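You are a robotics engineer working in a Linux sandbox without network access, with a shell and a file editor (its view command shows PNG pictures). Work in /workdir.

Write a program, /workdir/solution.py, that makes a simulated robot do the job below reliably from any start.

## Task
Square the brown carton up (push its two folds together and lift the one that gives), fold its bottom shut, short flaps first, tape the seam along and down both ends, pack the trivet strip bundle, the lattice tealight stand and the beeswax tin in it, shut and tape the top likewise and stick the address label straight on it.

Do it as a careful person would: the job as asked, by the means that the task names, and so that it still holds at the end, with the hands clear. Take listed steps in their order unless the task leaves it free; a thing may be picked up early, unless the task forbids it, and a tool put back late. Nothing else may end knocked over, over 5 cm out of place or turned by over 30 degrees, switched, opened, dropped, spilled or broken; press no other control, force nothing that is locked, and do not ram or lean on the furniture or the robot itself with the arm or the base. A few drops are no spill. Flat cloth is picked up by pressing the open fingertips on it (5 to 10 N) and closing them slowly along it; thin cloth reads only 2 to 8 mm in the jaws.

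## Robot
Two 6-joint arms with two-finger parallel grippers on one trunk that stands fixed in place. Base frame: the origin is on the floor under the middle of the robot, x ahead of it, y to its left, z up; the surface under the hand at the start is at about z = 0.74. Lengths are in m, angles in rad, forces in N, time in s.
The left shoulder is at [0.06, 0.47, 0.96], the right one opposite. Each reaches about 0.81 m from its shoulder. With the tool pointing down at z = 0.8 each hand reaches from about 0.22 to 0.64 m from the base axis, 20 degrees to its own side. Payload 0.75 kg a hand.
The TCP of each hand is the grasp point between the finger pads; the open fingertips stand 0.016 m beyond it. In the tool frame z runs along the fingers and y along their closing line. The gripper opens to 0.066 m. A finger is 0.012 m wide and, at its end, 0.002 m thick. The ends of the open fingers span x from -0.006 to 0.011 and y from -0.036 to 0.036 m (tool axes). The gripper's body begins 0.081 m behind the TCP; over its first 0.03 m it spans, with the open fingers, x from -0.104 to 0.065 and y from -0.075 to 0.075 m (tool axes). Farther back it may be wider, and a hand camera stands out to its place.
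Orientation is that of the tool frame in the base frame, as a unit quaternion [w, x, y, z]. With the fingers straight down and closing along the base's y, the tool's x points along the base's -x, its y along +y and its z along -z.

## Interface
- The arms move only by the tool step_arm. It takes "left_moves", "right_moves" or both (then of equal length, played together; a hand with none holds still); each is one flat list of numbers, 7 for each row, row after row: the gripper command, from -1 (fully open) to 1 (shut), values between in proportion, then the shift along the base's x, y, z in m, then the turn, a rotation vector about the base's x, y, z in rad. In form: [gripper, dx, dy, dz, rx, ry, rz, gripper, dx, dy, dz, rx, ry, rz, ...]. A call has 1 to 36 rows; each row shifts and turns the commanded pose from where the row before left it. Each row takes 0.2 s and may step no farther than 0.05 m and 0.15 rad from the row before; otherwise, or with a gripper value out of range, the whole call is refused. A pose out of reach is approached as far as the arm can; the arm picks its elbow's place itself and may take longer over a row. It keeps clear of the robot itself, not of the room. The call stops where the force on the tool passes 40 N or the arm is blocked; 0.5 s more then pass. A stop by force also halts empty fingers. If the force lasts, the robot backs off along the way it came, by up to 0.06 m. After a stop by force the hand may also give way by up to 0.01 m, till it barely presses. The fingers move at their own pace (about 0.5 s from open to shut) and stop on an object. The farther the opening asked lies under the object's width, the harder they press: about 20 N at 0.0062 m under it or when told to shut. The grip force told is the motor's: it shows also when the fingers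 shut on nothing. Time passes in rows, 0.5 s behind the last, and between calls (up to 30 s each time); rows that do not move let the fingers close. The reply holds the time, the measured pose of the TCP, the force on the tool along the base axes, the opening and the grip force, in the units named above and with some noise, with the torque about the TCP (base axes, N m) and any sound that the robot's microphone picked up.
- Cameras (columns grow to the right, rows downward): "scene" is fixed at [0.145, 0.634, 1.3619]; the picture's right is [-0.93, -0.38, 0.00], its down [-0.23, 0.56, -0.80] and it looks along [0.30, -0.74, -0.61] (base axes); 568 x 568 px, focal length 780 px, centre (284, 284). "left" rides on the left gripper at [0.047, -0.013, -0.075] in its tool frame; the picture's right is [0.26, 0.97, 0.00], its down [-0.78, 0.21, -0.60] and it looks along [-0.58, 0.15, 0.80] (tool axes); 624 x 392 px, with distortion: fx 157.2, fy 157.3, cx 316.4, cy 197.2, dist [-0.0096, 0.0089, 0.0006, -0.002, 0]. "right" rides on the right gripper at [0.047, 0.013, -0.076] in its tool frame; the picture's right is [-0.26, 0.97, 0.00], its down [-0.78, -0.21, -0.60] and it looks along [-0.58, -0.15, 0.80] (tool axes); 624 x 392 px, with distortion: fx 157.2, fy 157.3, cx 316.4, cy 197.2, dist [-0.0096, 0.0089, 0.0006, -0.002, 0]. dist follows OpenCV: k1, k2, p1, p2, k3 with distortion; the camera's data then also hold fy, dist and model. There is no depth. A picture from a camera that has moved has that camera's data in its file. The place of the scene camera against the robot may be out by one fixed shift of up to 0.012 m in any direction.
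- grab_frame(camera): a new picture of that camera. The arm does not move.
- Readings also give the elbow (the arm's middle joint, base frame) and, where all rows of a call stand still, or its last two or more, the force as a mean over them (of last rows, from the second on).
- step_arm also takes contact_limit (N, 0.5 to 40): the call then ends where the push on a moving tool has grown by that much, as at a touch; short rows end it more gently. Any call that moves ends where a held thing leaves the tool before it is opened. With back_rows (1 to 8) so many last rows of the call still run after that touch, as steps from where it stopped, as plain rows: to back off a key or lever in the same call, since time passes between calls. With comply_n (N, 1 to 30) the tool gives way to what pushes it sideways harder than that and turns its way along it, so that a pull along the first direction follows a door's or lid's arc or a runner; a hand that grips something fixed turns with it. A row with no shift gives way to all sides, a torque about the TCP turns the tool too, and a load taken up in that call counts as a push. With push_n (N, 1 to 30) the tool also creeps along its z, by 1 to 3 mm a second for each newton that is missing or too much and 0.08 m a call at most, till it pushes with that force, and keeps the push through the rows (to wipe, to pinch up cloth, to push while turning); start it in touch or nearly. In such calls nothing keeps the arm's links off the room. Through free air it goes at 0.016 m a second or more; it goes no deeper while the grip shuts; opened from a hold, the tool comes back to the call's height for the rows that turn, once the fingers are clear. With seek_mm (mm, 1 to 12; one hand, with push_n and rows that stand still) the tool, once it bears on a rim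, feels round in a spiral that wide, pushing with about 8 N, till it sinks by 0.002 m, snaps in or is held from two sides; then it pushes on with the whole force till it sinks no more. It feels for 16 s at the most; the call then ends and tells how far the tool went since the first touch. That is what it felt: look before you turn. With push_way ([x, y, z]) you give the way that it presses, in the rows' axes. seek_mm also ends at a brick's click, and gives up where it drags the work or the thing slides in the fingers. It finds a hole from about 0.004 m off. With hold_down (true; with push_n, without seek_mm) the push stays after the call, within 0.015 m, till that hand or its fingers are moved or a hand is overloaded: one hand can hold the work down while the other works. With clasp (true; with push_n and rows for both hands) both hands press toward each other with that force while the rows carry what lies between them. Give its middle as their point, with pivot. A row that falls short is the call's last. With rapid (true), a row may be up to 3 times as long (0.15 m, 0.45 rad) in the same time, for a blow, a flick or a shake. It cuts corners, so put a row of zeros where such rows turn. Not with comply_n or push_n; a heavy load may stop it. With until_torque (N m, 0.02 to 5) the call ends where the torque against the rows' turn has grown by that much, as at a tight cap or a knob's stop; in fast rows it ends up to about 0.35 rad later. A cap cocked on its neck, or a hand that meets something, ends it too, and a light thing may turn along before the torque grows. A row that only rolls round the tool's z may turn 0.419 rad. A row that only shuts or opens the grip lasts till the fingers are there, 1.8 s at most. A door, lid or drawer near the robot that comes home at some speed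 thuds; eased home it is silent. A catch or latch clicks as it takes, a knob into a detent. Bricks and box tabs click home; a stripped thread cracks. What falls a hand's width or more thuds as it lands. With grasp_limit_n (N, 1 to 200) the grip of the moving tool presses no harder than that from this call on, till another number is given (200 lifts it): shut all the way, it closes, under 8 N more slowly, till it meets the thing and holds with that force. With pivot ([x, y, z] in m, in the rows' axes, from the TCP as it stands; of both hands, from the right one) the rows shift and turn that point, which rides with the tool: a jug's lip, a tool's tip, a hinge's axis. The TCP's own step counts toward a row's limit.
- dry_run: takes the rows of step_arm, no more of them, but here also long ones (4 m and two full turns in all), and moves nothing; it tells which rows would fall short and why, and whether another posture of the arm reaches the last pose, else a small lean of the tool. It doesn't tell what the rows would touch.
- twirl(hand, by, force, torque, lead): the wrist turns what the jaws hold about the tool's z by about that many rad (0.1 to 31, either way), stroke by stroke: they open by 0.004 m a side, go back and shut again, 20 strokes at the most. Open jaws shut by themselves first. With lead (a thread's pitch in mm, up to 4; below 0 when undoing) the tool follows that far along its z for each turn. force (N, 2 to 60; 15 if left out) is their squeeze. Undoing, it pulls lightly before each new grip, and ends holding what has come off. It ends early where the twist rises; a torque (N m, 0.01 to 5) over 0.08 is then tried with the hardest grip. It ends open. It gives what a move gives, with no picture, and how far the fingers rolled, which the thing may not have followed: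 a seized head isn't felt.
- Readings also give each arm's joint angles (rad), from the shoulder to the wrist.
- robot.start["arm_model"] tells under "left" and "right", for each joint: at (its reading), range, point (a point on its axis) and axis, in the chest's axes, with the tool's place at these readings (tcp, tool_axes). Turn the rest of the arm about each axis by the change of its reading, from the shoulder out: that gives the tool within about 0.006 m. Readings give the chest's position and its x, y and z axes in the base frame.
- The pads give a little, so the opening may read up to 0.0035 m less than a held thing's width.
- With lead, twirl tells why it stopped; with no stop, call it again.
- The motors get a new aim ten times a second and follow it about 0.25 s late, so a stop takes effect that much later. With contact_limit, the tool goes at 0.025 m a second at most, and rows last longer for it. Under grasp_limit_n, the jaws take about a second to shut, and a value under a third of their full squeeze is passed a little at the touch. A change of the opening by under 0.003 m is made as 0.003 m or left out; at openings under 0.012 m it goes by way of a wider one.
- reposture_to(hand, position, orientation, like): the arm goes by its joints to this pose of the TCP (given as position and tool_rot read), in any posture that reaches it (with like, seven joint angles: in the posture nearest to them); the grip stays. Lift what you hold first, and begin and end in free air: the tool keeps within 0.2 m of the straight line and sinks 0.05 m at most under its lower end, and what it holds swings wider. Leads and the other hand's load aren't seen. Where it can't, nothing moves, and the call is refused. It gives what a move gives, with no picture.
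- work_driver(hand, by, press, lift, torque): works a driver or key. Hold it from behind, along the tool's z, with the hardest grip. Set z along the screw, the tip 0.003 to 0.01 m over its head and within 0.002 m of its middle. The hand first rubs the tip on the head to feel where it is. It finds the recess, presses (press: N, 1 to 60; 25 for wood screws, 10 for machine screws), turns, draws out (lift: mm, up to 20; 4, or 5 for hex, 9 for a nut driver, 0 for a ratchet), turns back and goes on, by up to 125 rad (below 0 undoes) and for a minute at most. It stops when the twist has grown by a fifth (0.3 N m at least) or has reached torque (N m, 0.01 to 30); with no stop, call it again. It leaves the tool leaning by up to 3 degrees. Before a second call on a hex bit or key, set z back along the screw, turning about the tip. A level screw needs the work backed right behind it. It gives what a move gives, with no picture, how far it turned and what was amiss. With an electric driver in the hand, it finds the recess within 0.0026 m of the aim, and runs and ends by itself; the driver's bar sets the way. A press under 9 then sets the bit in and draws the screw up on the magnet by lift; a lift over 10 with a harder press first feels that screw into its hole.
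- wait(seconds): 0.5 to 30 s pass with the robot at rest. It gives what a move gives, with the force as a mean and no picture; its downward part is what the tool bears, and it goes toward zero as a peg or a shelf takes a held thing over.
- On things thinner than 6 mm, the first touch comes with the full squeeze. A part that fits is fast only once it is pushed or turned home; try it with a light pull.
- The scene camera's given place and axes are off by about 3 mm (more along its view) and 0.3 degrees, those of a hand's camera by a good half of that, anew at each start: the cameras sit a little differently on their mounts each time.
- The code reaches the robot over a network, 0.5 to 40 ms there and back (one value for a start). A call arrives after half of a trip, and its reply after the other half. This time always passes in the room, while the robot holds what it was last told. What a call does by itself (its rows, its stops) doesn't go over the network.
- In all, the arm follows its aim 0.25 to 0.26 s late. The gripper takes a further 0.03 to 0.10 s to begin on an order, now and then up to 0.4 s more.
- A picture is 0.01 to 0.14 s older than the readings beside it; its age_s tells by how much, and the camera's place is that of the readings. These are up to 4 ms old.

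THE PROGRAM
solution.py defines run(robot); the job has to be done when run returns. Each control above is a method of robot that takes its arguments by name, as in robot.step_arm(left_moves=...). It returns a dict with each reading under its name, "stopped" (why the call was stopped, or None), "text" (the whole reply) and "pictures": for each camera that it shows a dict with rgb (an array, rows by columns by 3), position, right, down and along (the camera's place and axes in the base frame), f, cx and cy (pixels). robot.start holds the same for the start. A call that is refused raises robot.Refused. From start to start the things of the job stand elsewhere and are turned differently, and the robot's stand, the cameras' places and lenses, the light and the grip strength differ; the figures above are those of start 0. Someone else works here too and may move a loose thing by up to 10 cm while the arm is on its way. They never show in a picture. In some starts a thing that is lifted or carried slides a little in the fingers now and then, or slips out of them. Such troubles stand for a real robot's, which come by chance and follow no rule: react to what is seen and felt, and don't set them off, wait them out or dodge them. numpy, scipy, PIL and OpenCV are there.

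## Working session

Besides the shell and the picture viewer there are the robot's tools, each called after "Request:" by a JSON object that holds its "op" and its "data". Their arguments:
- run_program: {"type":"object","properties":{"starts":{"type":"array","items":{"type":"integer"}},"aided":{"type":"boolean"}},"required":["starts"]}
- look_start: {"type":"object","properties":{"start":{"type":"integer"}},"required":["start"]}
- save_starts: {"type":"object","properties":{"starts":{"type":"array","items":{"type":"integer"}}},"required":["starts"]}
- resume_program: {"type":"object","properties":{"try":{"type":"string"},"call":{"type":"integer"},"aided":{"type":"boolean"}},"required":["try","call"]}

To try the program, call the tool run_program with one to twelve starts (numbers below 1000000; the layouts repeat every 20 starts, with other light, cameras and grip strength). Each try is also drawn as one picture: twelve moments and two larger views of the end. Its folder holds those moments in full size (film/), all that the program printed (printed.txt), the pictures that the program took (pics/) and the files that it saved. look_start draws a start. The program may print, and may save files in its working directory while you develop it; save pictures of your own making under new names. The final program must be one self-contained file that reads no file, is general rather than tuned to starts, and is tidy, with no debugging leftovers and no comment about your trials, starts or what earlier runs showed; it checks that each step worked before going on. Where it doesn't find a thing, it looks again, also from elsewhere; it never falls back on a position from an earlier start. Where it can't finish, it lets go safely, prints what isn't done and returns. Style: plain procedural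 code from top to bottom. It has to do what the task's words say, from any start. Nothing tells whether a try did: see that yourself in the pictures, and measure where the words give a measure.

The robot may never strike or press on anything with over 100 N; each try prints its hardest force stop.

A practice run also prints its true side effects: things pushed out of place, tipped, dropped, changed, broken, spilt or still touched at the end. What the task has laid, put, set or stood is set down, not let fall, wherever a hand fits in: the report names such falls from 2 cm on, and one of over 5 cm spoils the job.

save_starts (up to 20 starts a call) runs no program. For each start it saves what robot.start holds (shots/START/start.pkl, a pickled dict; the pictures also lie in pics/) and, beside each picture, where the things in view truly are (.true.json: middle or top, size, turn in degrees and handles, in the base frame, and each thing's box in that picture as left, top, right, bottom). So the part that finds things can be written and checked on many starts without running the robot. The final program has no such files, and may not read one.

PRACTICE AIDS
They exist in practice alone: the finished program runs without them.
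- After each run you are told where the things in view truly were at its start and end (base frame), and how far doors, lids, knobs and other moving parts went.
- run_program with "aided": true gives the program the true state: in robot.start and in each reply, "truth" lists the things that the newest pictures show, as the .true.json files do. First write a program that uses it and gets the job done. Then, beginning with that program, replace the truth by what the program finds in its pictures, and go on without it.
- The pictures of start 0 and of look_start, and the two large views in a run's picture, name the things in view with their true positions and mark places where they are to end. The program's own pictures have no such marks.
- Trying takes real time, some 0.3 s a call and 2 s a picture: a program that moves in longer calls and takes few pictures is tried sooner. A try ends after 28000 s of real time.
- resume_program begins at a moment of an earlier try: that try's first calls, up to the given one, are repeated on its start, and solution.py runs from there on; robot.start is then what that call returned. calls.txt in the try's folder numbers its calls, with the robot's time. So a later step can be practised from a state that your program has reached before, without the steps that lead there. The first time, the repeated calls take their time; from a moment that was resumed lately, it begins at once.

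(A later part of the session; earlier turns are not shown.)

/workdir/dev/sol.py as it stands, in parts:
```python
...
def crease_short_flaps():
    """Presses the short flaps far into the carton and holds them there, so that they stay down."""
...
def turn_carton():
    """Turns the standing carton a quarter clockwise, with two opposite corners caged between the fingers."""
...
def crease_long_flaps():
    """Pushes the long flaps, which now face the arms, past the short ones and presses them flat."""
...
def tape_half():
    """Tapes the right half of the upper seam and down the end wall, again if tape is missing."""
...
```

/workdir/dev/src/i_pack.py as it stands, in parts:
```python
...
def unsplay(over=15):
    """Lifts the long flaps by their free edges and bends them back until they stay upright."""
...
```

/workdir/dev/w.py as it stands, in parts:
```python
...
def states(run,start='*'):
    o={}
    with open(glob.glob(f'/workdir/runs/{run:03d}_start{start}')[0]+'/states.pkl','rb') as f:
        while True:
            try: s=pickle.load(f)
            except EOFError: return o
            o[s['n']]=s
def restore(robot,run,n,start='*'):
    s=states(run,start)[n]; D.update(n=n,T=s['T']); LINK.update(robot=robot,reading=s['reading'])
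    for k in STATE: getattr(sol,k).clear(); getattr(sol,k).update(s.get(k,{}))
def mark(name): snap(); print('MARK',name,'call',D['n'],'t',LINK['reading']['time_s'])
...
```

```bash
cd /workdir; cat dev/src/g_flaps.py dev/src/h_tape.py dev/src/i_pack.py dev/src/z_run.py
```

```text
# ---------------------------------------------------------------- folding the flaps

def hinge(flap):
    """The middle of a flap's hinge and the way out of its wall."""
    p, R, corner, _ = carton()
    middles, axes, _ = carton_boxes(p, R, corner, np.zeros(8))
    return middles[flap + 4] - FLAP / 2 * axes[flap + 4][:, 1], unit(level(axes[flap + 4][:, 2]))


def upper_flap(way):
    """The number of the flap that stands on the wall which faces that way."""
    return max(upper_flaps(), key=lambda flap: hinge(flap)[1] @ way)


def short_flaps():
    return {hand: upper_flap(SIDE[hand] * Y) for hand in HANDS}


def long_flaps():
    return {hand: upper_flap(-SIDE[hand] * X) for hand in HANDS}


def on_flap(flap, angle, radius):
    """A point in a flap that is bent by an angle, and the way out of its outer face."""
    middle, out = hinge(flap)
    return middle + radius * (cos(angle) * Z - sin(angle) * out), cos(angle) * out + sin(angle) * Z


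def approach(plan, back=0.08, **doubts):
    """Brings the open hands behind the first poses of their plans, and looks at the carton."""
    plans = {}
    for hand in HANDS:
        aims = plan(hand)
        p, R = aims[0][:2]
        far = next((far for far in np.arange(back, 0, -0.01) if postures(hand, p - (far + 0.01) * R[:, 2], R)), 0)
        plans[hand] = [(p - far * R[:, 2], R, OPEN), *aims]
    reach(plans)
    look(**doubts)


def both(aim, *arguments, **named):
    return {hand: aim(hand, *arguments, **named) for hand in HANDS}


def start_short_flaps():
    """Bends the short flaps with the near corners held between the fingers, so the tube stays square."""
    def aim(hand, angle, back=0.0):
        R = carton()[1]
        out, across = outward(R, hand), away(R)
        ahead = sin(35) * across - cos(35) * out
        corner = hinge(long_flaps()["left"])[0] + END * out + 0.002 * across - CARD * Z
        point = corner + 0.05 * (cos(angle) * Z - sin(angle) * out) + 0.016 * (cos(35) * across - sin(35) * out)
        return *touching(point - back * ahead, ahead, -Z, -60), 0.032

    approach(lambda hand: [aim(hand, 0, 0.03), aim(hand, 90)], slide=0.002, yaw=0.5, corner=0.5)
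    go(both(aim, 0, 0.025))
    settle(*HANDS, within=0.002)
    angles = [*range(0, 91, 6), *range(80, 19, -10)]
    play({hand: [aim(hand, 0, back) for back in (0.016, 0.008)] + [aim(hand, a) for a in angles] for hand in HANDS},
         free=False)
    go(both(aim, 15, 0.04), step=0.01)
    expect(flaps=dict.fromkeys(short_flaps().values(), 43))
    doubt(0.006, 2, 3, dict.fromkeys(short_flaps().values(), 5))


def crease_short_flaps():
    """Presses the short flaps far into the carton and holds them there, so that they stay down."""
    def aim(hand, angle, up=0.003, force=0.0):
        flap = short_flaps()[hand]
        point, normal = on_flap(flap, angle, 0.042)
        side = SIDE[hand] * away(carton()[1])
        R = frame(-Z - np.interp(angle, (60, 130), (0.7, 0.3)) * hinge(flap)[1], side)
        return *tip_at(point - 0.012 * side + up * Z, R), 0, -force * normal

    approach(lambda hand: [aim(hand, 0, 0.04), aim(hand, 90), aim(hand, 140)], 0.03, slide=0.001)
    first = min(carton()[3][flap] for flap in short_flaps().values()) - 20
    go(both(aim, first, 0.04))
    go(both(aim, first))
    settle(*HANDS, within=0.002)
    play({hand: [aim(hand, a, force=np.interp(a, (first + 15, 100), (0, 5))) for a in np.linspace(first, 138, 16)]
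          for hand in HANDS}, free=False)
    print('   short',[(ARM[h]['push'].round(1),((pose(h)[0]-ARM[h]['p'])*1000).round(0)) for h in HANDS])
    go(both(aim, 138, -0.001, 7))
    print('   short',[(ARM[h]['push'].round(1),((pose(h)[0]-ARM[h]['p'])*1000).round(0)) for h in HANDS])
    call("wait", seconds=30)
    play({hand: [aim(hand, a, 0.006, (a - 80) / 18) for a in (125, 110, 95, 80)] + [aim(hand, 40, 0.06)]
          for hand in HANDS}, free=False)
    expect(flaps=dict.fromkeys(short_flaps().values(), 82))
    doubt(0.004, 1.5, 2, dict.fromkeys(short_flaps().values(), 4))


def turn_carton():
    """Turns the standing carton a quarter clockwise, with two opposite corners caged between the fingers."""
    def to_go():
        return wrap(90 - heading(hinge(flap)[1]))

    def aim(hand, t, back=0.0, up=0.0):
        p, R, corner, _ = carton()
        ahead = (t - 1) * to_go()
        out = compass(90 * SIDE[hand] - 45 + ahead)
        fold = max(folds(corner) @ (about(Z, t * to_go()) @ R).T, key=lambda fold: fold @ out)
        lean = sin(40) * compass(95 + ahead / 3) + cos(40) * Z if hand == "left" else sin(20) * out + cos(20) * Z
        tool = frame(-lean, out)
        point = p + t * level(SITE["spot"] - p) + level(fold) + (0.01 + back - 0.024 * np.hypot(*tool[:2, 1])) * out
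        return *tip_at(point + (0.029 + up - 0.024 * abs(tool[2, 1])) * Z - 0.0025 * tool[:, 0], tool), 0.048

    flap = upper_flap(-X)
    for _ in range(3):
        approach(lambda hand: [aim(hand, 0, 0.016, 0.04)] + [aim(hand, t) for t in np.linspace(0, 1, 8)], slide=0.001)
        go(both(aim, 0, 0.016, 0.04))
        settle(*HANDS, within=0.002)
        go(both(aim, 0, 0.012), step=0.015)
        play({hand: [aim(hand, 0, 0.006)] + [aim(hand, t) for t in np.linspace(0, 1.02, 24)] + [aim(hand, 1, 0.012)]
              for hand in HANDS}, free=False)
        go(both(aim, 1, 0.025, 0.05))
        go({hand: (*aim(hand, 1, 0.045, 0.08)[:2], OPEN) for hand in HANDS})
        expect(SITE["spot"] + carton()[0][2] * Z, about(Z, to_go()) @ carton()[1])
        look(slide=0.006, yaw=4, corner=1)
        if abs(to_go()) < 7 and np.linalg.norm(level(carton()[0]) - SITE["spot"]) < 0.012:
            return
    raise RuntimeError("the carton would not turn")


def crease_long_flaps():
    """Pushes the long flaps, which now face the arms, past the short ones and presses them flat."""
    def aim(hand, angle, back=0.0, up=0.0, force=0.0):
        flap = upper_flap(SIDE[hand] * Y)
        point, normal = on_flap(flap, angle, np.interp(angle, (0, 45, 70), (0.045, 0.052, 0.044)))
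        R = frame(-Z - hinge(flap)[1], Z)
        return point + (0.002 + back) * normal + up * Z - R @ vec(0.004, 0, TIP), R, OPEN, -force * normal

    def bent():
        flap = upper_flap(Y)
        height = np.mean([fingertips(hand)[2] for hand in HANDS]) - hinge(flap)[0][2]
        apart = (fingertips("left") - fingertips("right")) @ hinge(flap)[1]
        return np.degrees(np.arctan2(FLANK + 0.003 - apart / 2, height))

    approach(lambda hand: [aim(hand, 0, 0.025), aim(hand, 96)], slide=0.001)
    first = min(carton()[3][upper_flaps()[:2]])
    go(both(aim, first, 0.018))
    settle(*HANDS, within=0.002)
    for angle in np.linspace(first, 45, 9):
        go(both(aim, angle, force=np.interp(angle, (first, first + 15), (0, 5))), step=0.005, free=False)
        print('   long',round(angle),round(bent()),[((pose(h)[0]-ARM[h]['p'])*1000).round(0) for h in HANDS])
    for force in range(7, 20, 2):
        if bent() > 35:
            break
        go(both(aim, 45, force=force), still=2)
        print('   force',force,round(bent()),[((pose(h)[0]-ARM[h]['p'])*1000).round(0) for h in HANDS])
    for angle in (55,70,85,96):
        go(both(aim, angle, force=5), step=0.01)
        print('   long',angle,round(bent()),[((pose(h)[0]-ARM[h]['p'])*1000).round(0) for h in HANDS])
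    call("wait", seconds=20)
    play({hand: [aim(hand, a, up=0.008) for a in (85, 70, 55, 40)] + [aim(hand, 30, 0.02, 0.04)] for hand in HANDS}, free=False)
    expect(flaps=dict(zip(upper_flaps(), (52, 52, 86, 86))))
    doubt(0.008, 3, 2, dict.fromkeys(upper_flaps(), 4))


# ---------------------------------------------------------------- taping
# The gun's x runs along its handle to its head and its y toward its roll. It is gripped from
# above as it lies, and swings down in the fingers as it is lifted. While it is held, GUN has
# its place in the tool's axes and how far it is turned there.

ROLLER, ROLLER_RADIUS = vec(0.235, -0.0335, 0), 0.012
GUN_BOXES = [(NIL, np.eye(3), vec(0.058, 0.0095, 0.0135)),
             *[(vec(0.13, 0.028, 0), about(Z, a), vec(0.053, 0.0105, 0.024)) for a in np.arange(0, 180, 22.5)],
             (vec(0.155, 0.005, -0.027), np.eye(3), vec(0.085, 0.03, 0.002))]


def in_hand(state):
    return state[:3], rotation(state[3:]) @ np.column_stack([Z, Y, -X])


def measure_gun(first=False):
    """Fits the gun's handle and roll to a picture from the hand that holds it."""
    def model(y):
        return seen_from(as_boxes(moved(moved(GUN_BOXES, *in_hand(GUN["state"] + y)), *pose("right"))), *camera_pose(picture))

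    box, place, direction = edge_points(as_boxes(GUN_BOXES)[2], 0.003)
    edges = [column[(box == 0) | (box < 9) & (direction[:, 0] == 0)] for column in (box, place, direction)]
    picture = take("right")
    for widening in (1, 2.5, 4)[first:]:
        spread = vec(0.002 * widening, 0.001, 0.003 * widening, 0.06, 0.05 * widening, 0.015)
        fit = max((fit_edges(picture, picture["card"], edges, model, np.diag(spread ** 2)) for _ in range(5)),
                  key=lambda f: f["score"])
        if opening("right") > 0.015 and fit["share"] > 0.62:
            GUN["state"] = GUN["state"] + fit["y"]
            return
    raise RuntimeError("the tape gun is not in the hand as it should be")


def gun_arc(rise, head=0.244, length=0.252, lean=20):
    """The pose of the hand that holds the gun's handle while its head rests on the table."""
    place, way = THING["gun"][0], compass(THING["gun"][1])
    p = place + (head - length * cos(rise)) * way + (TABLE + 0.015 + 0.014 * cos(rise) + length * sin(rise)) * Z
    lean = min(lean, 400 * (p[0] - 0.24))
    return p, frame(sin(lean) * way - cos(lean) * Z, -way)


def drawn_in(p):
    """A point nearer to the robot, from where the hanging gun gets past the leaflet."""
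    return vec(min(p[0], 0.36), *p[1:])


def take_gun():
    def lift():
        return [gun_arc(rise, 0.244 - 0.0015 * rise) for rise in range(0, 73, 4)]

    for _ in range(3):
        reach({"right": [(lift()[0][0] + 0.1 * Z, lift()[0][1], OPEN), *lift()]})
        if refind("gun", "right"):
            break
        search_for("gun")
    else:
        raise RuntimeError("the tape gun does not lie still")
    go({"right": (lift()[0][0] + 0.04 * Z, lift()[0][1], 0.05)})
    settle("right", within=0.002)
    go({"right": lift()[0]}, step=0.015)
    go({"right": (None, None, 0)}, still=3)
    GUN["state"] = vec(-0.006, 0, 0.016, 0, 0.05, 0)
    play({"right": lift()}, free=False)
    shift({"right": 0.07 * Z}, step=0.012, still=2)
    measure_gun(first=True)
    go({"right": (drawn_in(ARM["right"]["p"]),)}, step=0.025)


def put_gun():
    p, R = in_hand(GUN["state"])
    arc = [gun_arc(rise, 0.244, (p + R @ ROLLER)[2] + 0.01, 20 + rise / 6) for rise in range(76, -1, -4)]
    go({"right": (drawn_in(arc[0][0]) + 0.04 * Z, arc[0][1])}, step=0.02)
    go({"right": (arc[0][0] + 0.04 * Z,)}, step=0.02)
    go({"right": arc[0]}, step=0.01, free=False)
    play({"right": arc}, free=False)
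    go({"right": (None, None, 0.05)}, still=2)
    GUN.clear()
    shift({"right": 0.1 * Z}, step=0.02)


def on_seam(ahead, up):
    """The point so far to the right of the upper seam's middle and so high above it."""
    return carton()[0] + ahead * seamwise() + (LID + up) * Z


def seamwise():
    return unit(level(outward(carton()[1], "right")))


def gun_aim(ahead, up, lean, push=NIL):
    """Puts the roller's middle at a point by the seam, with the handle leaning to the right."""
    head, roll = -cos(lean) * Z - sin(lean) * seamwise(), sin(lean) * Z - cos(lean) * seamwise()
    p, axes = in_hand(GUN["state"])
    swung = unit(axes[:, 0] * vec(1, 0, 1))
    R = np.column_stack([head, roll, np.cross(head, roll)]) @ np.array([swung, Y, np.cross(swung, Y)])
    return on_seam(ahead, up) - R @ (p + axes @ ROLLER), R, 0, push


def holding_aim(ahead, up, push=NIL):
    """Puts the left fingertips on both sides of a point by the seam."""
    return *tip_at(on_seam(ahead, up), frame(seamwise() - Z, Z)), 0.054, push


def hold_flaps():
    reach({"left": [(*holding_aim(-0.1, 0.08)[:2], OPEN), holding_aim(-0.08, 0), holding_aim(-0.13, -0.05)]})
    look("left", slide=0.001)
    go({"left": holding_aim(-0.08, 0.055)})
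    settle("left", within=0.002)
    for up, force in ((0.035, 1), (0.02, 5), (0.002, 9)):
        go({"left": holding_aim(-0.08, up, -force * Z)}, step=0.008, free=False)
    expect(flaps=dict.fromkeys(upper_flaps(), 90))
    look("left", slide=0.003)
    if fingertips("left")[2] > on_seam(0, 0.008)[2]:
        raise RuntimeError("the long flaps would not lie flat")


def tape_along(force):
    """Rolls from the middle of the seam out over its right end."""
    go({"right": gun_aim(0.02, 0.04, 18)}, step=0.02)
    measure_gun()
    go({"right": gun_aim(-0.002, 0.024, 18)}, step=0.015)
    settle("right", within=0.002)
    go({"right": gun_aim(-0.002, ROLLER_RADIUS, 18, -2 * Z)}, step=0.005, free=False)
    go({"right": gun_aim(-0.002, ROLLER_RADIUS, 18, -force * Z)}, still=1)
    up = ROLLER_RADIUS + lag("right")[2]
    play({"right": [gun_aim(x, up, 18 - 60 * x, -force * Z) for x in np.r_[-0.002, -0.002:0.135:0.005]]})
    go({"right": gun_aim(0.15, 0.015, 20)}, step=0.01, free=False)


def tape_down(force):
    """Rolls down the right end wall while the left hand backs the other one."""
    def aims(depth, back, push):
        return {"left": holding_aim(-END - 0.006 - back, -0.036, push * seamwise()),
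                "right": gun_aim(END + ROLLER_RADIUS + back + felt, -depth, 88, -push * seamwise())}

    felt = 0
    go({"left": holding_aim(-0.08, 0.015)}, free=False)
    go({"left": holding_aim(-0.135, 0.015), "right": gun_aim(0.15, 0.01, 55)})
    go(aims(0.012, 0.022, 0))
    for depth in (0.019, 0.015):
        measure_gun()
        go(aims(depth, 0.009, 0), step=0.01, free=False)
        settle(*HANDS, within=0.002)
        go(aims(depth, 0, 1), step=0.004, free=False)
        go(aims(depth, 0, force), still=1)
        TELL('press')
        felt += (lag("right") - lag("left")) @ seamwise()
    measure_gun()
    go(aims(0.05, 0, force), step=0.004)
    TELL('down')
    go(aims(0.045, 0.02, 0), step=0.01, free=False)
    go({"right": gun_aim(0.22, -0.02, 50)}, step=0.02)


def bare_spots(picture):
    """How many pieces of the seam's right half, and of the wall below it, show no tape."""
    across = np.cross(Z, seamwise()) * vec(-0.045, 0.045, -0.015, -0.006, 0.006, 0.015)[:, None]
    middles = [on_seam(x, 0) for x in np.arange(0.009, END, 0.0184)] + [on_seam(END, -z) for z in (0.013, 0.028, 0.044)]
    eye, axes = camera_pose(picture)
    rgb = lookup(picture["rgb"].astype("f4") + 3, project(picture, (np.array(middles)[:, None] + across - eye) @ axes))
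    warmth = np.log(rgb[..., 0] / rgb[..., 2])
    print('   tape',(np.sort(warmth[:, 2:])[:, -2] - warmth[:, :2].min(1)).round(2))
    return np.count_nonzero(np.sort(warmth[:, 2:])[:, -2] - warmth[:, :2].min(1) < 0.3)


def tape_half():
    """Tapes the right half of the upper seam and down the end wall, again if tape is missing."""
    go_home(*HANDS)
    take_gun()
    for force in (7.5, 9, 10.5):
        go({"right": gun_aim(0.28, 0.04, 8)}, step=0.025)
        hold_flaps()
        tape_along(force)
        tape_down(force)
        go({"right": gun_aim(0.29, TABLE + 0.05 - on_seam(0, 0)[2], 8), "left": holding_aim(-0.16, 0.06)}, step=0.02)
        bare = bare_spots(look("right", slide=0.004)[0])
        if not bare:
            break
    put_gun()
    if bare > 1:
        raise RuntimeError("the tape would not stick")


def TELL(tag): pass


# ---------------------------------------------------------------- packing

SLOTS = {"trivet": ((0.02, 0.023), (-0.02, 0.023), (-0.026, 0.023), (0.02, 0.02), (-0.02, 0.02)),
         "tin": ((-0.04, -0.036), (-0.036, -0.036)), "stand": ((0.028, -0.035), (0.033, -0.035))}
FLOOR = 0.012


def finger_at(hand, point):
    """Shut fingertips by a long flap, a little to the left of the given point, where both arms reach."""
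    slant = 0.15 * hinge(long_flaps()[hand])[1] - (0.7 if hand == "left" else -0.4) * seamwise()
    return *tip_at(point - 0.04 * seamwise(), frame(-Z - slant, Z + 0.5 * SIDE[hand] * X)), 0


def lever(aim, angles, force):
    """Leads the long flaps through the angles, each hand pushing as hard as its flap turns out to need."""
    forces = dict.fromkeys(HANDS, force)
    for angle in angles:
        ways = {hand: np.sign(angles[0] - angles[-1]) * on_flap(long_flaps()[hand], angle, 0)[1] for hand in HANDS}
        go({hand: (*aim(hand, angle), forces[hand] * ways[hand]) for hand in HANDS}, step=0.004, free=False)
        for hand in HANDS:
            forces[hand] = np.clip(forces[hand] - 0.7 * ways[hand] @ spring(hand) @ lag(hand), 0, 10)
        print('   lever',round(angle),[(round(forces[h],1),(lag(h)*1000).round(0)) for h in HANDS])


def splay():
    """Bends the long flaps outward and holds them there, so that a hand fits in between."""
    def aim(hand, angle, back=0.0, up=0.0):
        point, normal = on_flap(long_flaps()[hand], max(angle, -88) if hand == "left" else angle, 0.054)
        return finger_at(hand, point - (0.004 + back) * normal + up * Z)

    approach(lambda hand: [aim(hand, 0, 0.015, 0.04), aim(hand, -100)], 0.05, slide=0.001)
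    first = max(carton()[3][upper_flaps()[:2]])
    go(both(aim, first, 0.018, 0.04))
    go(both(aim, first, 0.018), step=0.015)
    settle(*HANDS, within=0.002)
    go(both(aim, first), step=0.006, free=False)
    lever(aim, np.linspace(first, -100, 16)[1:], 1.5)
    call("wait", seconds=30)
    play({hand: [(*aim(hand, a, 0.002), (a + 55) / 15 * Z) for a in range(-95, -54, 8)]
          + [aim(hand, -40, 0.015, up) for up in (0.01, 0.04)] for hand in HANDS}, free=False)
    go({hand: (*aim(hand, -40, 0.015, 0.07)[:2], OPEN) for hand in HANDS})
    expect(flaps=dict(zip(long_flaps().values(), (-54, -62))))
    look(slide=0.006, yaw=3, flaps=dict.fromkeys(long_flaps().values(), 6))


def unsplay(over=15):
    """Lifts the long flaps by their free edges and bends them back until they stay upright."""
    def aim(hand, angle, back=0.0, up=0.0):
        flap = long_flaps()[hand]
        angle = max(angle, carton()[3][flap])
        out = 0.006 + back + 0.018 * sin(max(angle, 0))
        return finger_at(hand, on_flap(flap, angle, FLAP)[0] + out * hinge(flap)[1] + (up - 0.016) * Z)

    first = min(carton()[3][upper_flaps()[:2]])
    approach(lambda hand: [aim(hand, first, 0.012, 0.04), aim(hand, 30)], 0.05, slide=0.001)
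    go(both(aim, first, 0.012, 0.04))
    go(both(aim, first, 0.012), step=0.015)
    settle(*HANDS, within=0.002)
    go(both(aim, first), step=0.006, free=False)
    lever(aim, np.linspace(first, over, 12)[1:], 0)
    TELL('held')
    go(both(aim, -10, 0.01), step=0.006, free=False)
    go({hand: (*aim(hand, -10, 0.012, 0.06)[:2], OPEN) for hand in HANDS})
    expect(flaps=dict.fromkeys(long_flaps().values(), -5))
    look(slide=0.004, yaw=2, flaps=dict.fromkeys(long_flaps().values(), 6))


def slots(name):
    p, R, _, _ = carton()
    return [(level(p) + along * seamwise() + across * away(R) + FLOOR * Z, heading(seamwise()))
            for along, across in SLOTS[name]]


def stepping_stones(name):
    """Places on the table from where the right hand can carry a good into the carton."""
    boxes = obstacles(name)
    landings = {lean: sorted((g for slot in slots(name) for g in grasps("right", name, *slot, lean, boxes)),
                             key=lambda g: -g[0]) for lean in LEANS}
    near = itertools.islice(table_places(name, level(carton()[0]) + vec(-0.05, 0.2, 0)), 80)
    usable = (place for place in near if any(
        route("right", name, place, grasps("right", name, *place, lean, boxes), ends, boxes)[0] > 0.0045
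        for lean, ends in landings.items() if ends))
    return itertools.islice(usable, 12)


def pack():
    """Sets the goods down side by side on the carton's floor, the trivet first if it can be."""
    def pack_one(name):
        return (carry(name, lambda: slots(name))
                or bring(name, lambda: stepping_stones(name)) and carry(name, lambda: slots(name)))

    go_home(*HANDS)
    for _ in SLOTS:
        waiting = [name for name in SLOTS if not THING[name][0][2]]
        if waiting and not any(pack_one(name) for name in waiting):
            raise RuntimeError(f"the {waiting[0]} cannot be brought into the carton")


def begin(robot):
    LINK.update(robot=robot, reading=robot.start)
    BELIEF.update(x=np.zeros(45), P=np.zeros((45, 45)), axes=np.eye(3))
    for hand in HANDS:
        ARM[hand] = {"gap": OPEN, "bias": SAG}
        adopt(hand)
```

```bash
cd /workdir; ls runs | tail -8; ls runs/079_start35; ls shots | head -30; python3 - <<'E'
import sys,pickle; sys.path.insert(0,'dev')
from w import *
s=states(79)[399]
for k,v in s['T'].items():
    if k!='frame': print(k,{a:b for a,b in v.items() if a not in('name','box')})
print(s['THING'],s['SITE'])
E
```

```text
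073_start35
074_start35
075_start35
076_start35
077_start35
078_start35
079_start35
080_start35
calls.txt
film
film.png
looks.pkl
pics
printed.txt
solution.py
states.pkl
0
1
10
11
12
13
14
15
16
17
18
19
2
3
4
5
6
7
8
9
brown carton {'centre': [0.396, -0.174, 0.792], 'size': [0.21, 0.101, 0.004], 'yaw': -91.0, 'tilt': 90, 'foot_top_z': [0.742, 0.843]}
trivet strip bundle {'centre': [0.396, 0.238, 0.749], 'size': [0.14, 0.042, 0.019], 'yaw': 41.0, 'tilt': 0, 'foot_top_z': [0.74, 0.759]}
brown carton inside {'top': [0.324, -0.172, 0.748], 'size': [0.198, 0.128], 'yaw': -91.0}
lattice tealight stand {'centre': [0.377, 0.127, 0.76], 'size': [0.052, 0.052, 0.04], 'yaw': 1.0, 'tilt': 0, 'foot_top_z': [0.74, 0.78]}
beeswax tin {'centre': [0.599, 0.096, 0.75], 'size': [0.05, 0.05, 0.02], 'yaw': 4.0, 'tilt': 0, 'foot_top_z': [0.74, 0.76]}
address label {'centre': [0.54, 0.242, 0.815], 'size': [0.076, 0.114, 0.0], 'yaw': -106.0, 'tilt': 0, 'foot_top_z': [0.814, 0.816]}
brown carton right wall {'centre': [0.321, -0.28, 0.792], 'moves': 'turns', 'axis': [0.0, 0.0, -1.0], 'pivot': [0.392, -0.279, 0.792], 'now': 89.1, 'shut_open': [90.0, 0.0]}
red tape gun {'centre': [0.582, -0.501, 0.769], 'size': [0.307, 0.125, 0.058], 'yaw': 4.0, 'tilt': 0, 'foot_top_z': [0.74, 0.798], 'handles': [[0.49, -0.524, 0.769]]}
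brown carton right bottom flap {'centre': [0.322, -0.242, 0.746], 'handles': [[0.344, -0.215, 0.746]], 'moves': 'turns', 'axis': [1.0, 0.0, 0.0], 'pivot': [0.321, -0.278, 0.746], 'now': 89.9, 'shut_open': [90.0, 0.0]}
label feeder {'centre': [0.565, 0.235, 0.777], 'size': [0.12, 0.118, 0.075], 'yaw': -106.0, 'tilt': 0, 'foot_top_z': [0.74, 0.815]}
brown carton right top flap {'centre': [0.322, -0.28, 0.875], 'handles': [[0.322, -0.28, 0.902]], 'moves': 'turns', 'axis': [-1.0, 0.01, 0.0], 'pivot': [0.322, -0.28, 0.839], 'now': 0.0, 'shut_open': [90.0, 0.0]}
brown carton back wall {'centre': [0.252, -0.172, 0.792], 'moves': 'turns', 'axis': [0.0, 0.0, -1.0], 'pivot': [0.252, -0.277, 0.792], 'now': 90.9, 'shut_open': [90.0, 0.0]}
brown carton back bottom flap {'centre': [0.288, -0.173, 0.742], 'handles': [[0.314, -0.208, 0.742]], 'moves': 'turns', 'axis': [-0.02, -1.0, 0.0], 'pivot': [0.252, -0.172, 0.742], 'now': 90.2, 'shut_open': [90.0, 0.0]}
brown carton back top flap {'centre': [0.223, -0.172, 0.864], 'handles': [[0.201, -0.171, 0.88]], 'moves': 'turns', 'axis': [0.02, 1.0, 0.0], 'pivot': [0.252, -0.172, 0.843], 'now': -54.0, 'shut_open': [90.0, 0.0]}
brown carton left top flap {'centre': [0.326, -0.066, 0.875], 'handles': [[0.326, -0.066, 0.902]], 'moves': 'turns', 'axis': [1.0, -0.01, 0.0], 'pivot': [0.326, -0.066, 0.839], 'now': -0.0, 'shut_open': [90.0, 0.0]}
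brown carton left wall {'centre': [0.326, -0.066, 0.792], 'moves': 'turns', 'axis': [0.0, 0.0, -1.0], 'pivot': [0.256, -0.067, 0.792], 'now': 89.1, 'shut_open': [90.0, 0.0]}
brown carton left bottom flap {'centre': [0.326, -0.102, 0.746], 'handles': [[0.304, -0.129, 0.745]], 'moves': 'turns', 'axis': [-1.0, 0.01, 0.0], 'pivot': [0.326, -0.066, 0.746], 'now': 89.8, 'shut_open': [90.0, 0.0]}
brown carton front top flap {'centre': [0.427, -0.174, 0.86], 'handles': [[0.451, -0.175, 0.873]], 'moves': 'turns', 'axis': [-0.02, -1.0, 0.0], 'pivot': [0.396, -0.174, 0.843], 'now': -61.4, 'shut_open': [90.0, 0.0]}
brown carton front bottom flap {'centre': [0.36, -0.173, 0.742], 'handles': [[0.334, -0.138, 0.742]], 'moves': 'turns', 'axis': [0.02, 1.0, 0.0], 'pivot': [0.396, -0.174, 0.742], 'now': 90.1, 'shut_open': [90.0, 0.0]}
leaflet {'centre': [0.731, -0.184, 0.873], 'size': [0.42, 0.193, 0.265], 'yaw': -81.0, 'tilt': 0, 'foot_top_z': [0.74, 1.005]}
{'trivet': (array([0.402, 0.233, 0.   ]), np.int64(41)), 'stand': (array([0.38 , 0.125, 0.   ]), np.float64(0.0)), 'tin': (array([0.604, 0.087, 0.   ]), np.int64(0)), 'label': (array([0.547, 0.235, 0.   ]), np.int64(-17)), 'leaflet': (array([ 0.634, -0.206,  0.   ]), np.int64(8)), 'gun': (array([ 0.487, -0.527,  0.   ]), np.float64(4.0))} {'spot': array([ 0.32, -0.17,  0.  ]), 'flat': (array([ 0.32, -0.21,  0.  ]), 0)}
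```

Request:
{"op": "look_start", "data": {"start": 35}}

```text
time_s: 0.0
left_position: [0.3682, 0.1968, 1.0076]
left_tool_rot: [-0.008, 0.001, 1.0, 0.007]
left_force: [-0.6, 0.1, -0.1]
left_moment: [0.01, 0.02, -0.01]
left_finger_gap: 0.066
left_grip_force: 0.1
left_joint angles: [0.724, 0.201, 0.0, 1.485, 0.0, 1.477, 0.723]
left_elbow: [0.148, 0.392, 1.242]
right_position: [0.3398, -0.0922, 0.9687]
right_tool_rot: [-0.007, -0.004, 1.0, -0.009]
right_force: [-0.2, 0.6, -0.5]
right_moment: [0.02, -0.02, 0.0]
right_finger_gap: 0.066
right_grip_force: 0.1
right_joint angles: [0.934, 0.424, 0.0, 1.283, 0.0, 1.457, 0.927]
right_elbow: [0.1659, -0.3267, 1.2091]
chest position: [0.0002, 0.0001, 0.9601]
chest axes: [[1.0, 0.0, 0.0], [0.0, 1.0, 0.0], [0.0, 0.0, 1.0]]
pictures: runs/081_start35/pics/000_scene.png, runs/081_start35/pics/000_right.png, runs/081_start35/pics/000_left.png
```

View /workdir/runs/081_start35/pics/000_scene.png

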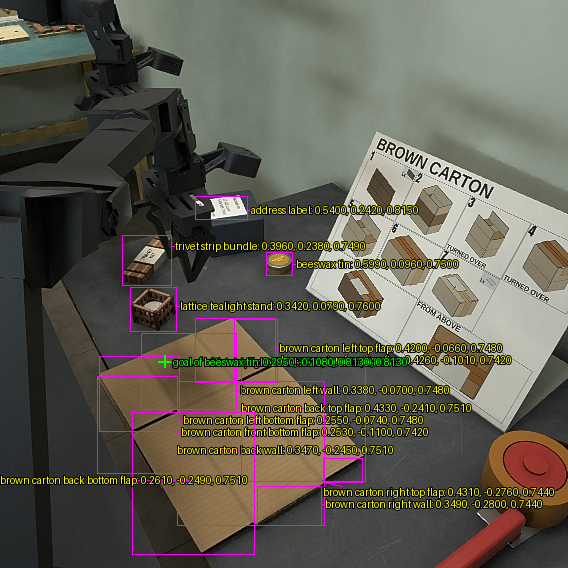

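```bash
cd /workdir; ls runs/079_start35/pics | head -20; ls runs/079_start35/pics | wc -l; ls runs/066_start35/pics; cat dev/mont.py; ls dev
```

```text
426_right.json
426_right.png
432_left.json
432_left.png
433_right.json
433_right.png
460_left.json
460_left.png
461_right.json
461_right.png
466_left.json
466_left.png
491_right.json
491_right.png
501_right.json
501_right.png
517_left.json
517_left.png
529_left.json
529_left.png
56
000_left.json
000_left.png
000_right.json
000_right.png
000_scene.json
000_scene.png
004_left.json
004_left.png
006_left.json
006_left.png
009_left.json
009_left.png
011_left.json
011_left.png
014_left.json
014_left.png
015_scene.json
015_scene.png
019_right.json
019_right.png
023_right.json
023_right.png
026_right.json
026_right.png
029_right.json
029_right.png
031_right.json
031_right.png
034_right.json
034_right.png
035_scene.json
035_scene.png
import sys
from PIL import Image, ImageDraw
import os
# usage: mont.py out cols scale files...
out,cols,sc=sys.argv[1],int(sys.argv[2]),float(sys.argv[3]); fs=sys.argv[4:]
ims=[Image.open(f).convert('RGB') for f in fs]
w=int(max(i.width for i in ims)*sc);h=int(max(i.height for i in ims)*sc)
W=Image.new('RGB',(w*min(cols,len(ims)),h*((len(ims)+cols-1)//cols)))
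for k,(i,f) in enumerate(zip(ims,fs)):
    i=i.resize((int(i.width*sc),int(i.height*sc)),Image.LANCZOS)
    ImageDraw.Draw(i).text((3,3),os.path.basename(f)[:-4],fill=(0,255,255))
    W.paste(i,(w*(k%cols),h*(k//cols)))
W.save(out)
__pycache__
box.py
build
cal.py
cal2.py
cal3.py
cal4.py
cal5.py
crop.py
d1.py
dry
dry.py
fric.py
kin.py
layouts.pkl
lib0.py
lib1.py
lib2.py
lk.py
looks.py
looks2.py
maps.py
mont.py
ov.py
p
plot.py
pnp.py
pp
sol.py
src
st.py
stack.py
sv.py
top.py
truth.py
vis.py
w.py
```

```bash
cd /workdir; python3 - <<'E'
from PIL import Image
import cv2,numpy as np,glob
a=cv2.imread('runs/066_start35/pics/015_scene.png')
print(a.shape)
# rectify leaflet
src=np.float32([[374,133],[600,203],[505,428],[305,288]])
b=cv2.warpPerspective(a,cv2.getPerspectiveTransform(src,np.float32([[0,0],[800,0],[800,560],[0,560]])),(800,560),flags=cv2.INTER_CUBIC)
c=cv2.resize(a[180:260,180:270],None,fx=7,fy=7,interpolation=cv2.INTER_CUBIC)
cv2.imwrite('/tmp/m.png',np.hstack([b,c]))
E
```

```text
(568, 568, 3)
```

View /tmp/m.png

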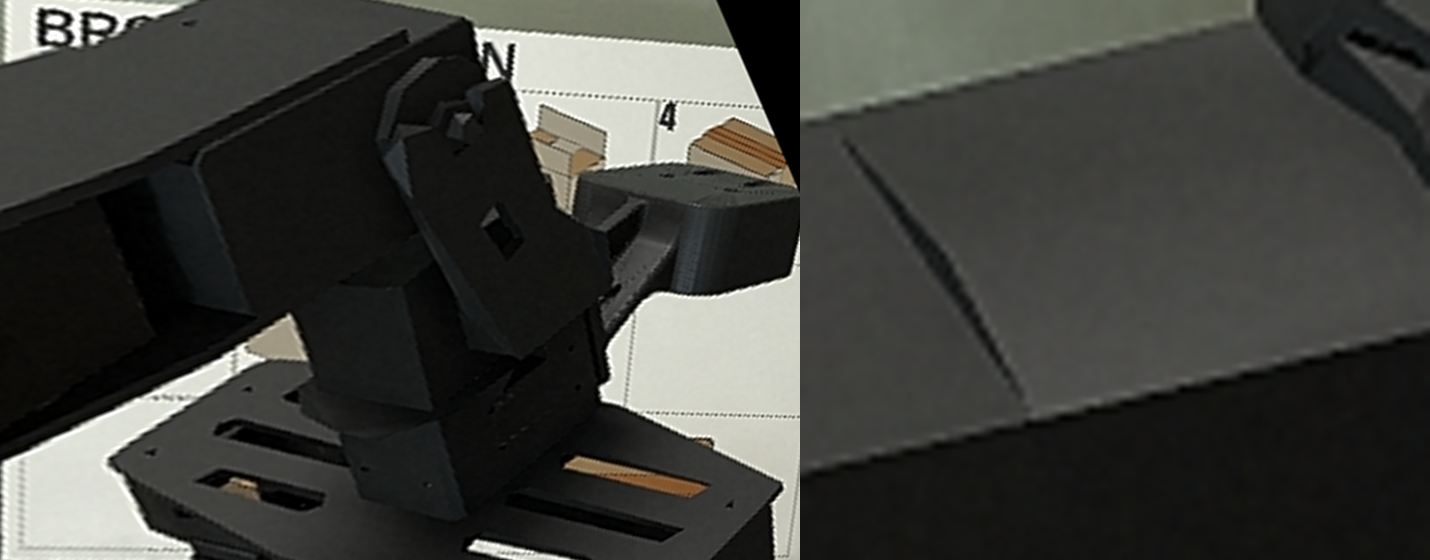

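```bash
cd /workdir; python3 - <<'E'
import cv2,numpy as np,glob
a=cv2.imread('runs/066_start35/pics/000_scene.png')
src=np.float32([[374,133],[600,203],[505,428],[305,288]])
b=cv2.warpPerspective(a,cv2.getPerspectiveTransform(src,np.float32([[0,0],[800,0],[800,560],[0,560]])),(800,560),flags=cv2.INTER_CUBIC)
c=cv2.resize(a[180:260,180:270],None,fx=7,fy=7,interpolation=cv2.INTER_CUBIC)
cv2.imwrite('/tmp/m.png',np.hstack([b,c]))
E
```

```text
(no output)
```

View /tmp/m.png

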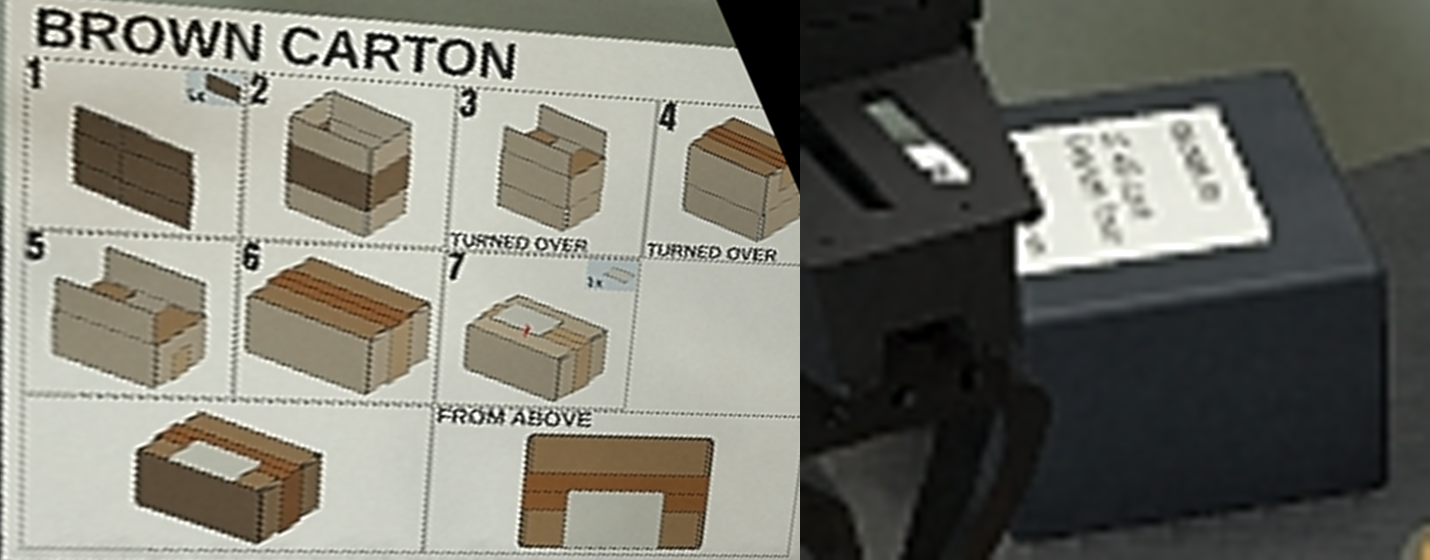

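```bash
cd /workdir; sed -i "/TELL('held')/d" dev/src/i_pack.py; dev/build; cat > solution.py <<'E'
import sys; sys.path.insert(0,'/workdir/dev')
from w import *
def body_():
    unsplay(15); mark('u1'); crease_short_flaps(); mark('short'); turn_carton(); mark('t1'); crease_long_flaps(); mark('long'); turn_carton(); mark('t2')
    tape_half(); mark('half1'); turn_carton(); turn_carton(); mark('t4'); tape_half(); mark('half2')
@guard
def run(robot):
    restore(robot,79,399); body_()
E
cat dev/p; cat dev/dry.py
```

```text
#!/bin/bash
# print the last run's printed.txt
for d in /workdir/runs/$(ls /workdir/runs | tail -1 | cut -c1-3)_*; do basename $d; grep -v '^[ .]*$' $d/printed.txt | sed 's/array//g; s/np.float64//g; s/np.int64//g; s/[(),]//g; s/\. / /g; s/\.\]/]/g; s/  */ /g; s/\[ /[/g' | cut -c1-${1:-200}; done
"""kinematic stand-in for the robot"""
from w import *
import w, json
class Fake:
    def __init__(s,n):
        s.start=pickle.load(open(f'/workdir/shots/{n}/start.pkl','rb')); LINK['reading']=s.start; s.q={h:read_joints(h) for h in HANDS}; s.c={h:forward(h,s.q[h]) for h in HANDS}; s.g={h:OPEN for h in HANDS}; s.t=0; s.lim=200; s.log=[]
    def reply(s):
        r=dict(stopped=None,text='',time_s=s.t)
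        for h in HANDS:
            p,R=forward(h,s.q[h]); r.update({h+'_position':p,h+'_tool_rot':np.roll(Rotation.from_matrix(R).as_quat(),1),h+'_joint angles':np.insert(s.q[h]*JOINT_SIGN[h],2,0),h+'_finger_gap':s.g[h],h+'_force':NIL})
        return r
    def step_arm(s,**k):
        wh='/'.join('%s:%d'%(f.name,f.lineno) for f in traceback.extract_stack() if f.filename.endswith('sol.py') and f.name not in ('call','send','follow','play','go','shift','swing','travel'))[-40:]
        s.t+=0.5+0.2*max(len(k.get(h+'_moves',[]))//7 for h in HANDS)
        for rows in zip(*[[(h,r) for r in np.reshape(k[h+'_moves'],(-1,7))] for h in HANDS if h+'_moves' in k]):
            for h,r in rows:
                s.c[h]=s.c[h][0]+r[1:4],rotation(r[4:])@s.c[h][1]; q=inverse(h,*s.c[h],s.q[h]); s.g[h]=(1-r[0])/2*OPEN+0.012*(k.get('grasp_limit_n',s.lim)<100)
                if q is not None: s.q[h]=q
                if BELIEF.get('x') is not None and THING:
                    a=hand_room(*forward(h,s.q[h]),obstacles('carton',*D.get('ignore',())),HP)
                    if h=='right' and GUN and D.get('gunroom',1): a=min(a,clearance(GP(s),obstacles('carton','gun')))
                    s.log.append((wh,h,a,min(*(s.q[h]-LOWEST),*(HIGHEST-s.q[h])),np.linalg.norm(chain(h,s.q[h])[2][4]-SHOULDER[h]),pair(s),hand_room(*forward(h,s.q[h]),carton_boxes(*carton()),HB)))
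        s.lim=k.get('grasp_limit_n',s.lim); return s.reply()
    def reposture_to(s,hand,position,orientation,like):
        s.q[hand]=np.delete(like,2)*JOINT_SIGN[hand]; s.c[hand]=forward(hand,s.q[hand]); return s.reply()
    def wait(s,seconds): s.t+=seconds; return s.reply()
HP=outline(hand_boxes(0.05)); HB=outline(hand_boxes(0.0)[8:])
def GP(s):
    p,R=forward('right',s.q['right']); q,Q=in_hand(GUN['state']); return (GO@Q.T+q)@R.T+p
GO=outline(GUN_BOXES)[::3]
def pair(s):
    p,R=forward('left',s.q['left']); return clearance(HP@R.T+p,as_boxes(moved(hand_boxes(s.g['right']),*forward('right',s.q['right']))))
L=pickle.load(open('/workdir/dev/layouts.pkl','rb'))
def setup(n):
    D['dry']=1; sol.SAG=np.zeros(6); sol.FRICTION=np.zeros(6); sol.STIFFNESS=vec(80,160,160,50,80,20)*1e4; r=Fake(n); THING.clear(); begin(r)
    travel({h:vec(*HOME[h],0,1.5,0) for h in HANDS}); THING.update(L[n][0]); expect(*L[n][1:],2); sol.print=lambda *a,**k:0
    sol.bare_spots=lambda p:0; sol.take=lambda c:None; sol.observe=lambda p:100; sol.locate=lambda name,*a,**k:(1,*THING[name])
    return r
def stages(n,steps):
    r=setup(n); o='%2d'%n; t=time.time()
    for name,f in steps:
        r.log=[]
        try: x=f()
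        except Exception as e: o+=' %s FAIL %s %s'%(name,e,[(t.name,t.lineno) for t in traceback.extract_tb(e.__traceback__)][2:4]); break
        if r.log: v=np.array([l[2:] for l in r.log]); o+=' |%s room %.0f%s lim %.2f r %.2f hh %.0f body %.0f'%(name,v[:,0].min()*1000,r.log[v[:,0].argmin()][1][0],v[:,1].min(),v[:,2].max(),v[:,3].min()*1000,v[:,4].min()*1000)+(' @'+r.log[v[:,0].argmin()][0] if v[:,0].min()<D.get('warn',0.012) else '')
        if isinstance(x,str): o+=' '+x
    print(o,'(%.0fs)'%(time.time()-t))
```

```bash
cd /workdir; tail -3 runs/079_start35/calls.txt; head -3 runs/079_start35/calls.txt; grep -n MARK runs/079_start35/printed.txt; head -5 runs/080_start35/calls.txt;  tail -3 runs/080_start35/calls.txt
```

```text
593 1073.1 s step_arm
594 1073.1 s grab_frame
595 1073.2 s grab_frame
1 4.8 s step_arm
2 7.7 s step_arm
3 7.7 s grab_frame
18:MARK splayed call 399 t 726.3
24:MARK packed call 580 t 1045.6
27:MARK unsplayed call 592 t 1068.5
1 4.8 s step_arm
2 7.7 s step_arm
3 7.7 s grab_frame
4 11.7 s step_arm
5 11.7 s grab_frame
602 1075.4 s grab_frame
603 1075.5 s grab_frame
604 1075.5 s grab_frame
```

Request:
{"op": "resume_program", "data": {"try": "079_start35", "call": 399, "aided": true}}

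```text
start 35: the program ran to its end; ended at 1130 s after 215 calls; force stops 0; side effects: none; picture: runs/082_start35/film.png
truly, at the start (base frame, m): brown carton middle [0.34, -0.105, 0.742], turned -87.0 degrees; trivet strip bundle middle [0.396, 0.238, 0.749], turned 41.0 degrees; brown carton inside top [0.295, -0.108, 0.813], turned -87.0 degrees; lattice tealight stand middle [0.342, 0.079, 0.76], turned 33.0 degrees; beeswax tin middle [0.599, 0.096, 0.75], turned 4.0 degrees; address label middle [0.54, 0.242, 0.815], turned -106.0 degrees; brown carton left wall middle [0.338, -0.07, 0.748], turned to 2.0 degrees (shut 90.0, open 0.0); brown carton left top flap middle [0.42, -0.066, 0.748], turned to 0.0 degrees (shut 90.0, open 0.0); brown carton left bottom flap middle [0.255, -0.074, 0.748], turned to 0.0 degrees (shut 90.0, open 0.0); brown carton front top flap middle [0.426, -0.101, 0.742], turned to 0.0 degrees (shut 90.0, open 0.0); brown carton front bottom flap middle [0.253, -0.11, 0.742], turned to 0.0 degrees (shut 90.0, open 0.0); brown carton back wall middle [0.347, -0.245, 0.751], turned to 178.0 degrees (shut 90.0, open 0.0); brown carton back top flap middle [0.433, -0.241, 0.751], turned to 0.0 degrees (shut 90.0, open 0.0); brown carton back bottom flap middle [0.261, -0.249, 0.751], turned to 0.0 degrees (shut 90.0, open 0.0); brown carton right wall middle [0.349, -0.28, 0.744], turned to 2.0 degrees (shut 90.0, open 0.0); brown carton right top flap middle [0.431, -0.276, 0.744], turned to -0.0 degrees (shut 90.0, open 0.0)
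truly, at the end (base frame, m): brown carton middle [0.392, -0.172, 0.792], turned -90.0 degrees; trivet strip bundle middle [0.396, 0.238, 0.749], turned 41.0 degrees; lattice tealight stand middle [0.377, 0.127, 0.76], turned 1.0 degrees; beeswax tin middle [0.599, 0.096, 0.75], turned 4.0 degrees; address label middle [0.54, 0.242, 0.815], turned -106.0 degrees; brown carton left top flap middle [0.32, -0.102, 0.839], turned to 90.0 degrees (shut 90.0, open 0.0); brown carton left wall middle [0.32, -0.067, 0.792], turned to 89.2 degrees (shut 90.0, open 0.0); red tape gun middle [0.588, -0.511, 0.769], turned 6.0 degrees; brown carton back top flap middle [0.284, -0.175, 0.843], turned to 90.3 degrees (shut 90.0, open 0.0); brown carton front top flap middle [0.357, -0.172, 0.843], turned to 90.3 degrees (shut 90.0, open 0.0); brown carton back wall middle [0.249, -0.175, 0.792], turned to 90.8 degrees (shut 90.0, open 0.0); brown carton right top flap middle [0.321, -0.245, 0.839], turned to 90.0 degrees (shut 90.0, open 0.0); brown carton right wall middle [0.321, -0.28, 0.792], turned to 89.2 degrees (shut 90.0, open 0.0); label feeder middle [0.565, 0.235, 0.777], turned -106.0 degrees; leaflet middle [0.731, -0.184, 0.873], turned -81.0 degrees
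truly, parts that move: brown carton left wall turns from 90 (shut) to 0 (open) degrees: 2 at the start, 2 to 89.2 on the way, 89.2 at the end; brown carton left top flap turns from 90 (shut) to 0 (open) degrees: 0 at the start, 0 to 140.4 on the way, 90 at the end; brown carton left bottom flap turns from 90 (shut) to 0 (open) degrees: 0 at the start, 0 to 89.9 on the way, 89.7 at the end; brown carton front top flap turns from 90 (shut) to 0 (open) degrees: 0 at the start, -103.4 to 90.4 on the way, 90.3 at the end; brown carton front bottom flap turns from 90 (shut) to 0 (open) degrees: 0 at the start, 0 to 90.1 on the way, 90 at the end; brown carton back wall turns from 90 (shut) to 0 (open) degrees: 178 at the start, 90.8 to 178 on the way, 90.8 at the end; brown carton back top flap turns from 90 (shut) to 0 (open) degrees: 0 at the start, -91.6 to 90.4 on the way, 90.3 at the end; brown carton back bottom flap turns from 90 (shut) to 0 (open) degrees: 0 at the start, 0 to 90.2 on the way, 90 at the end
```

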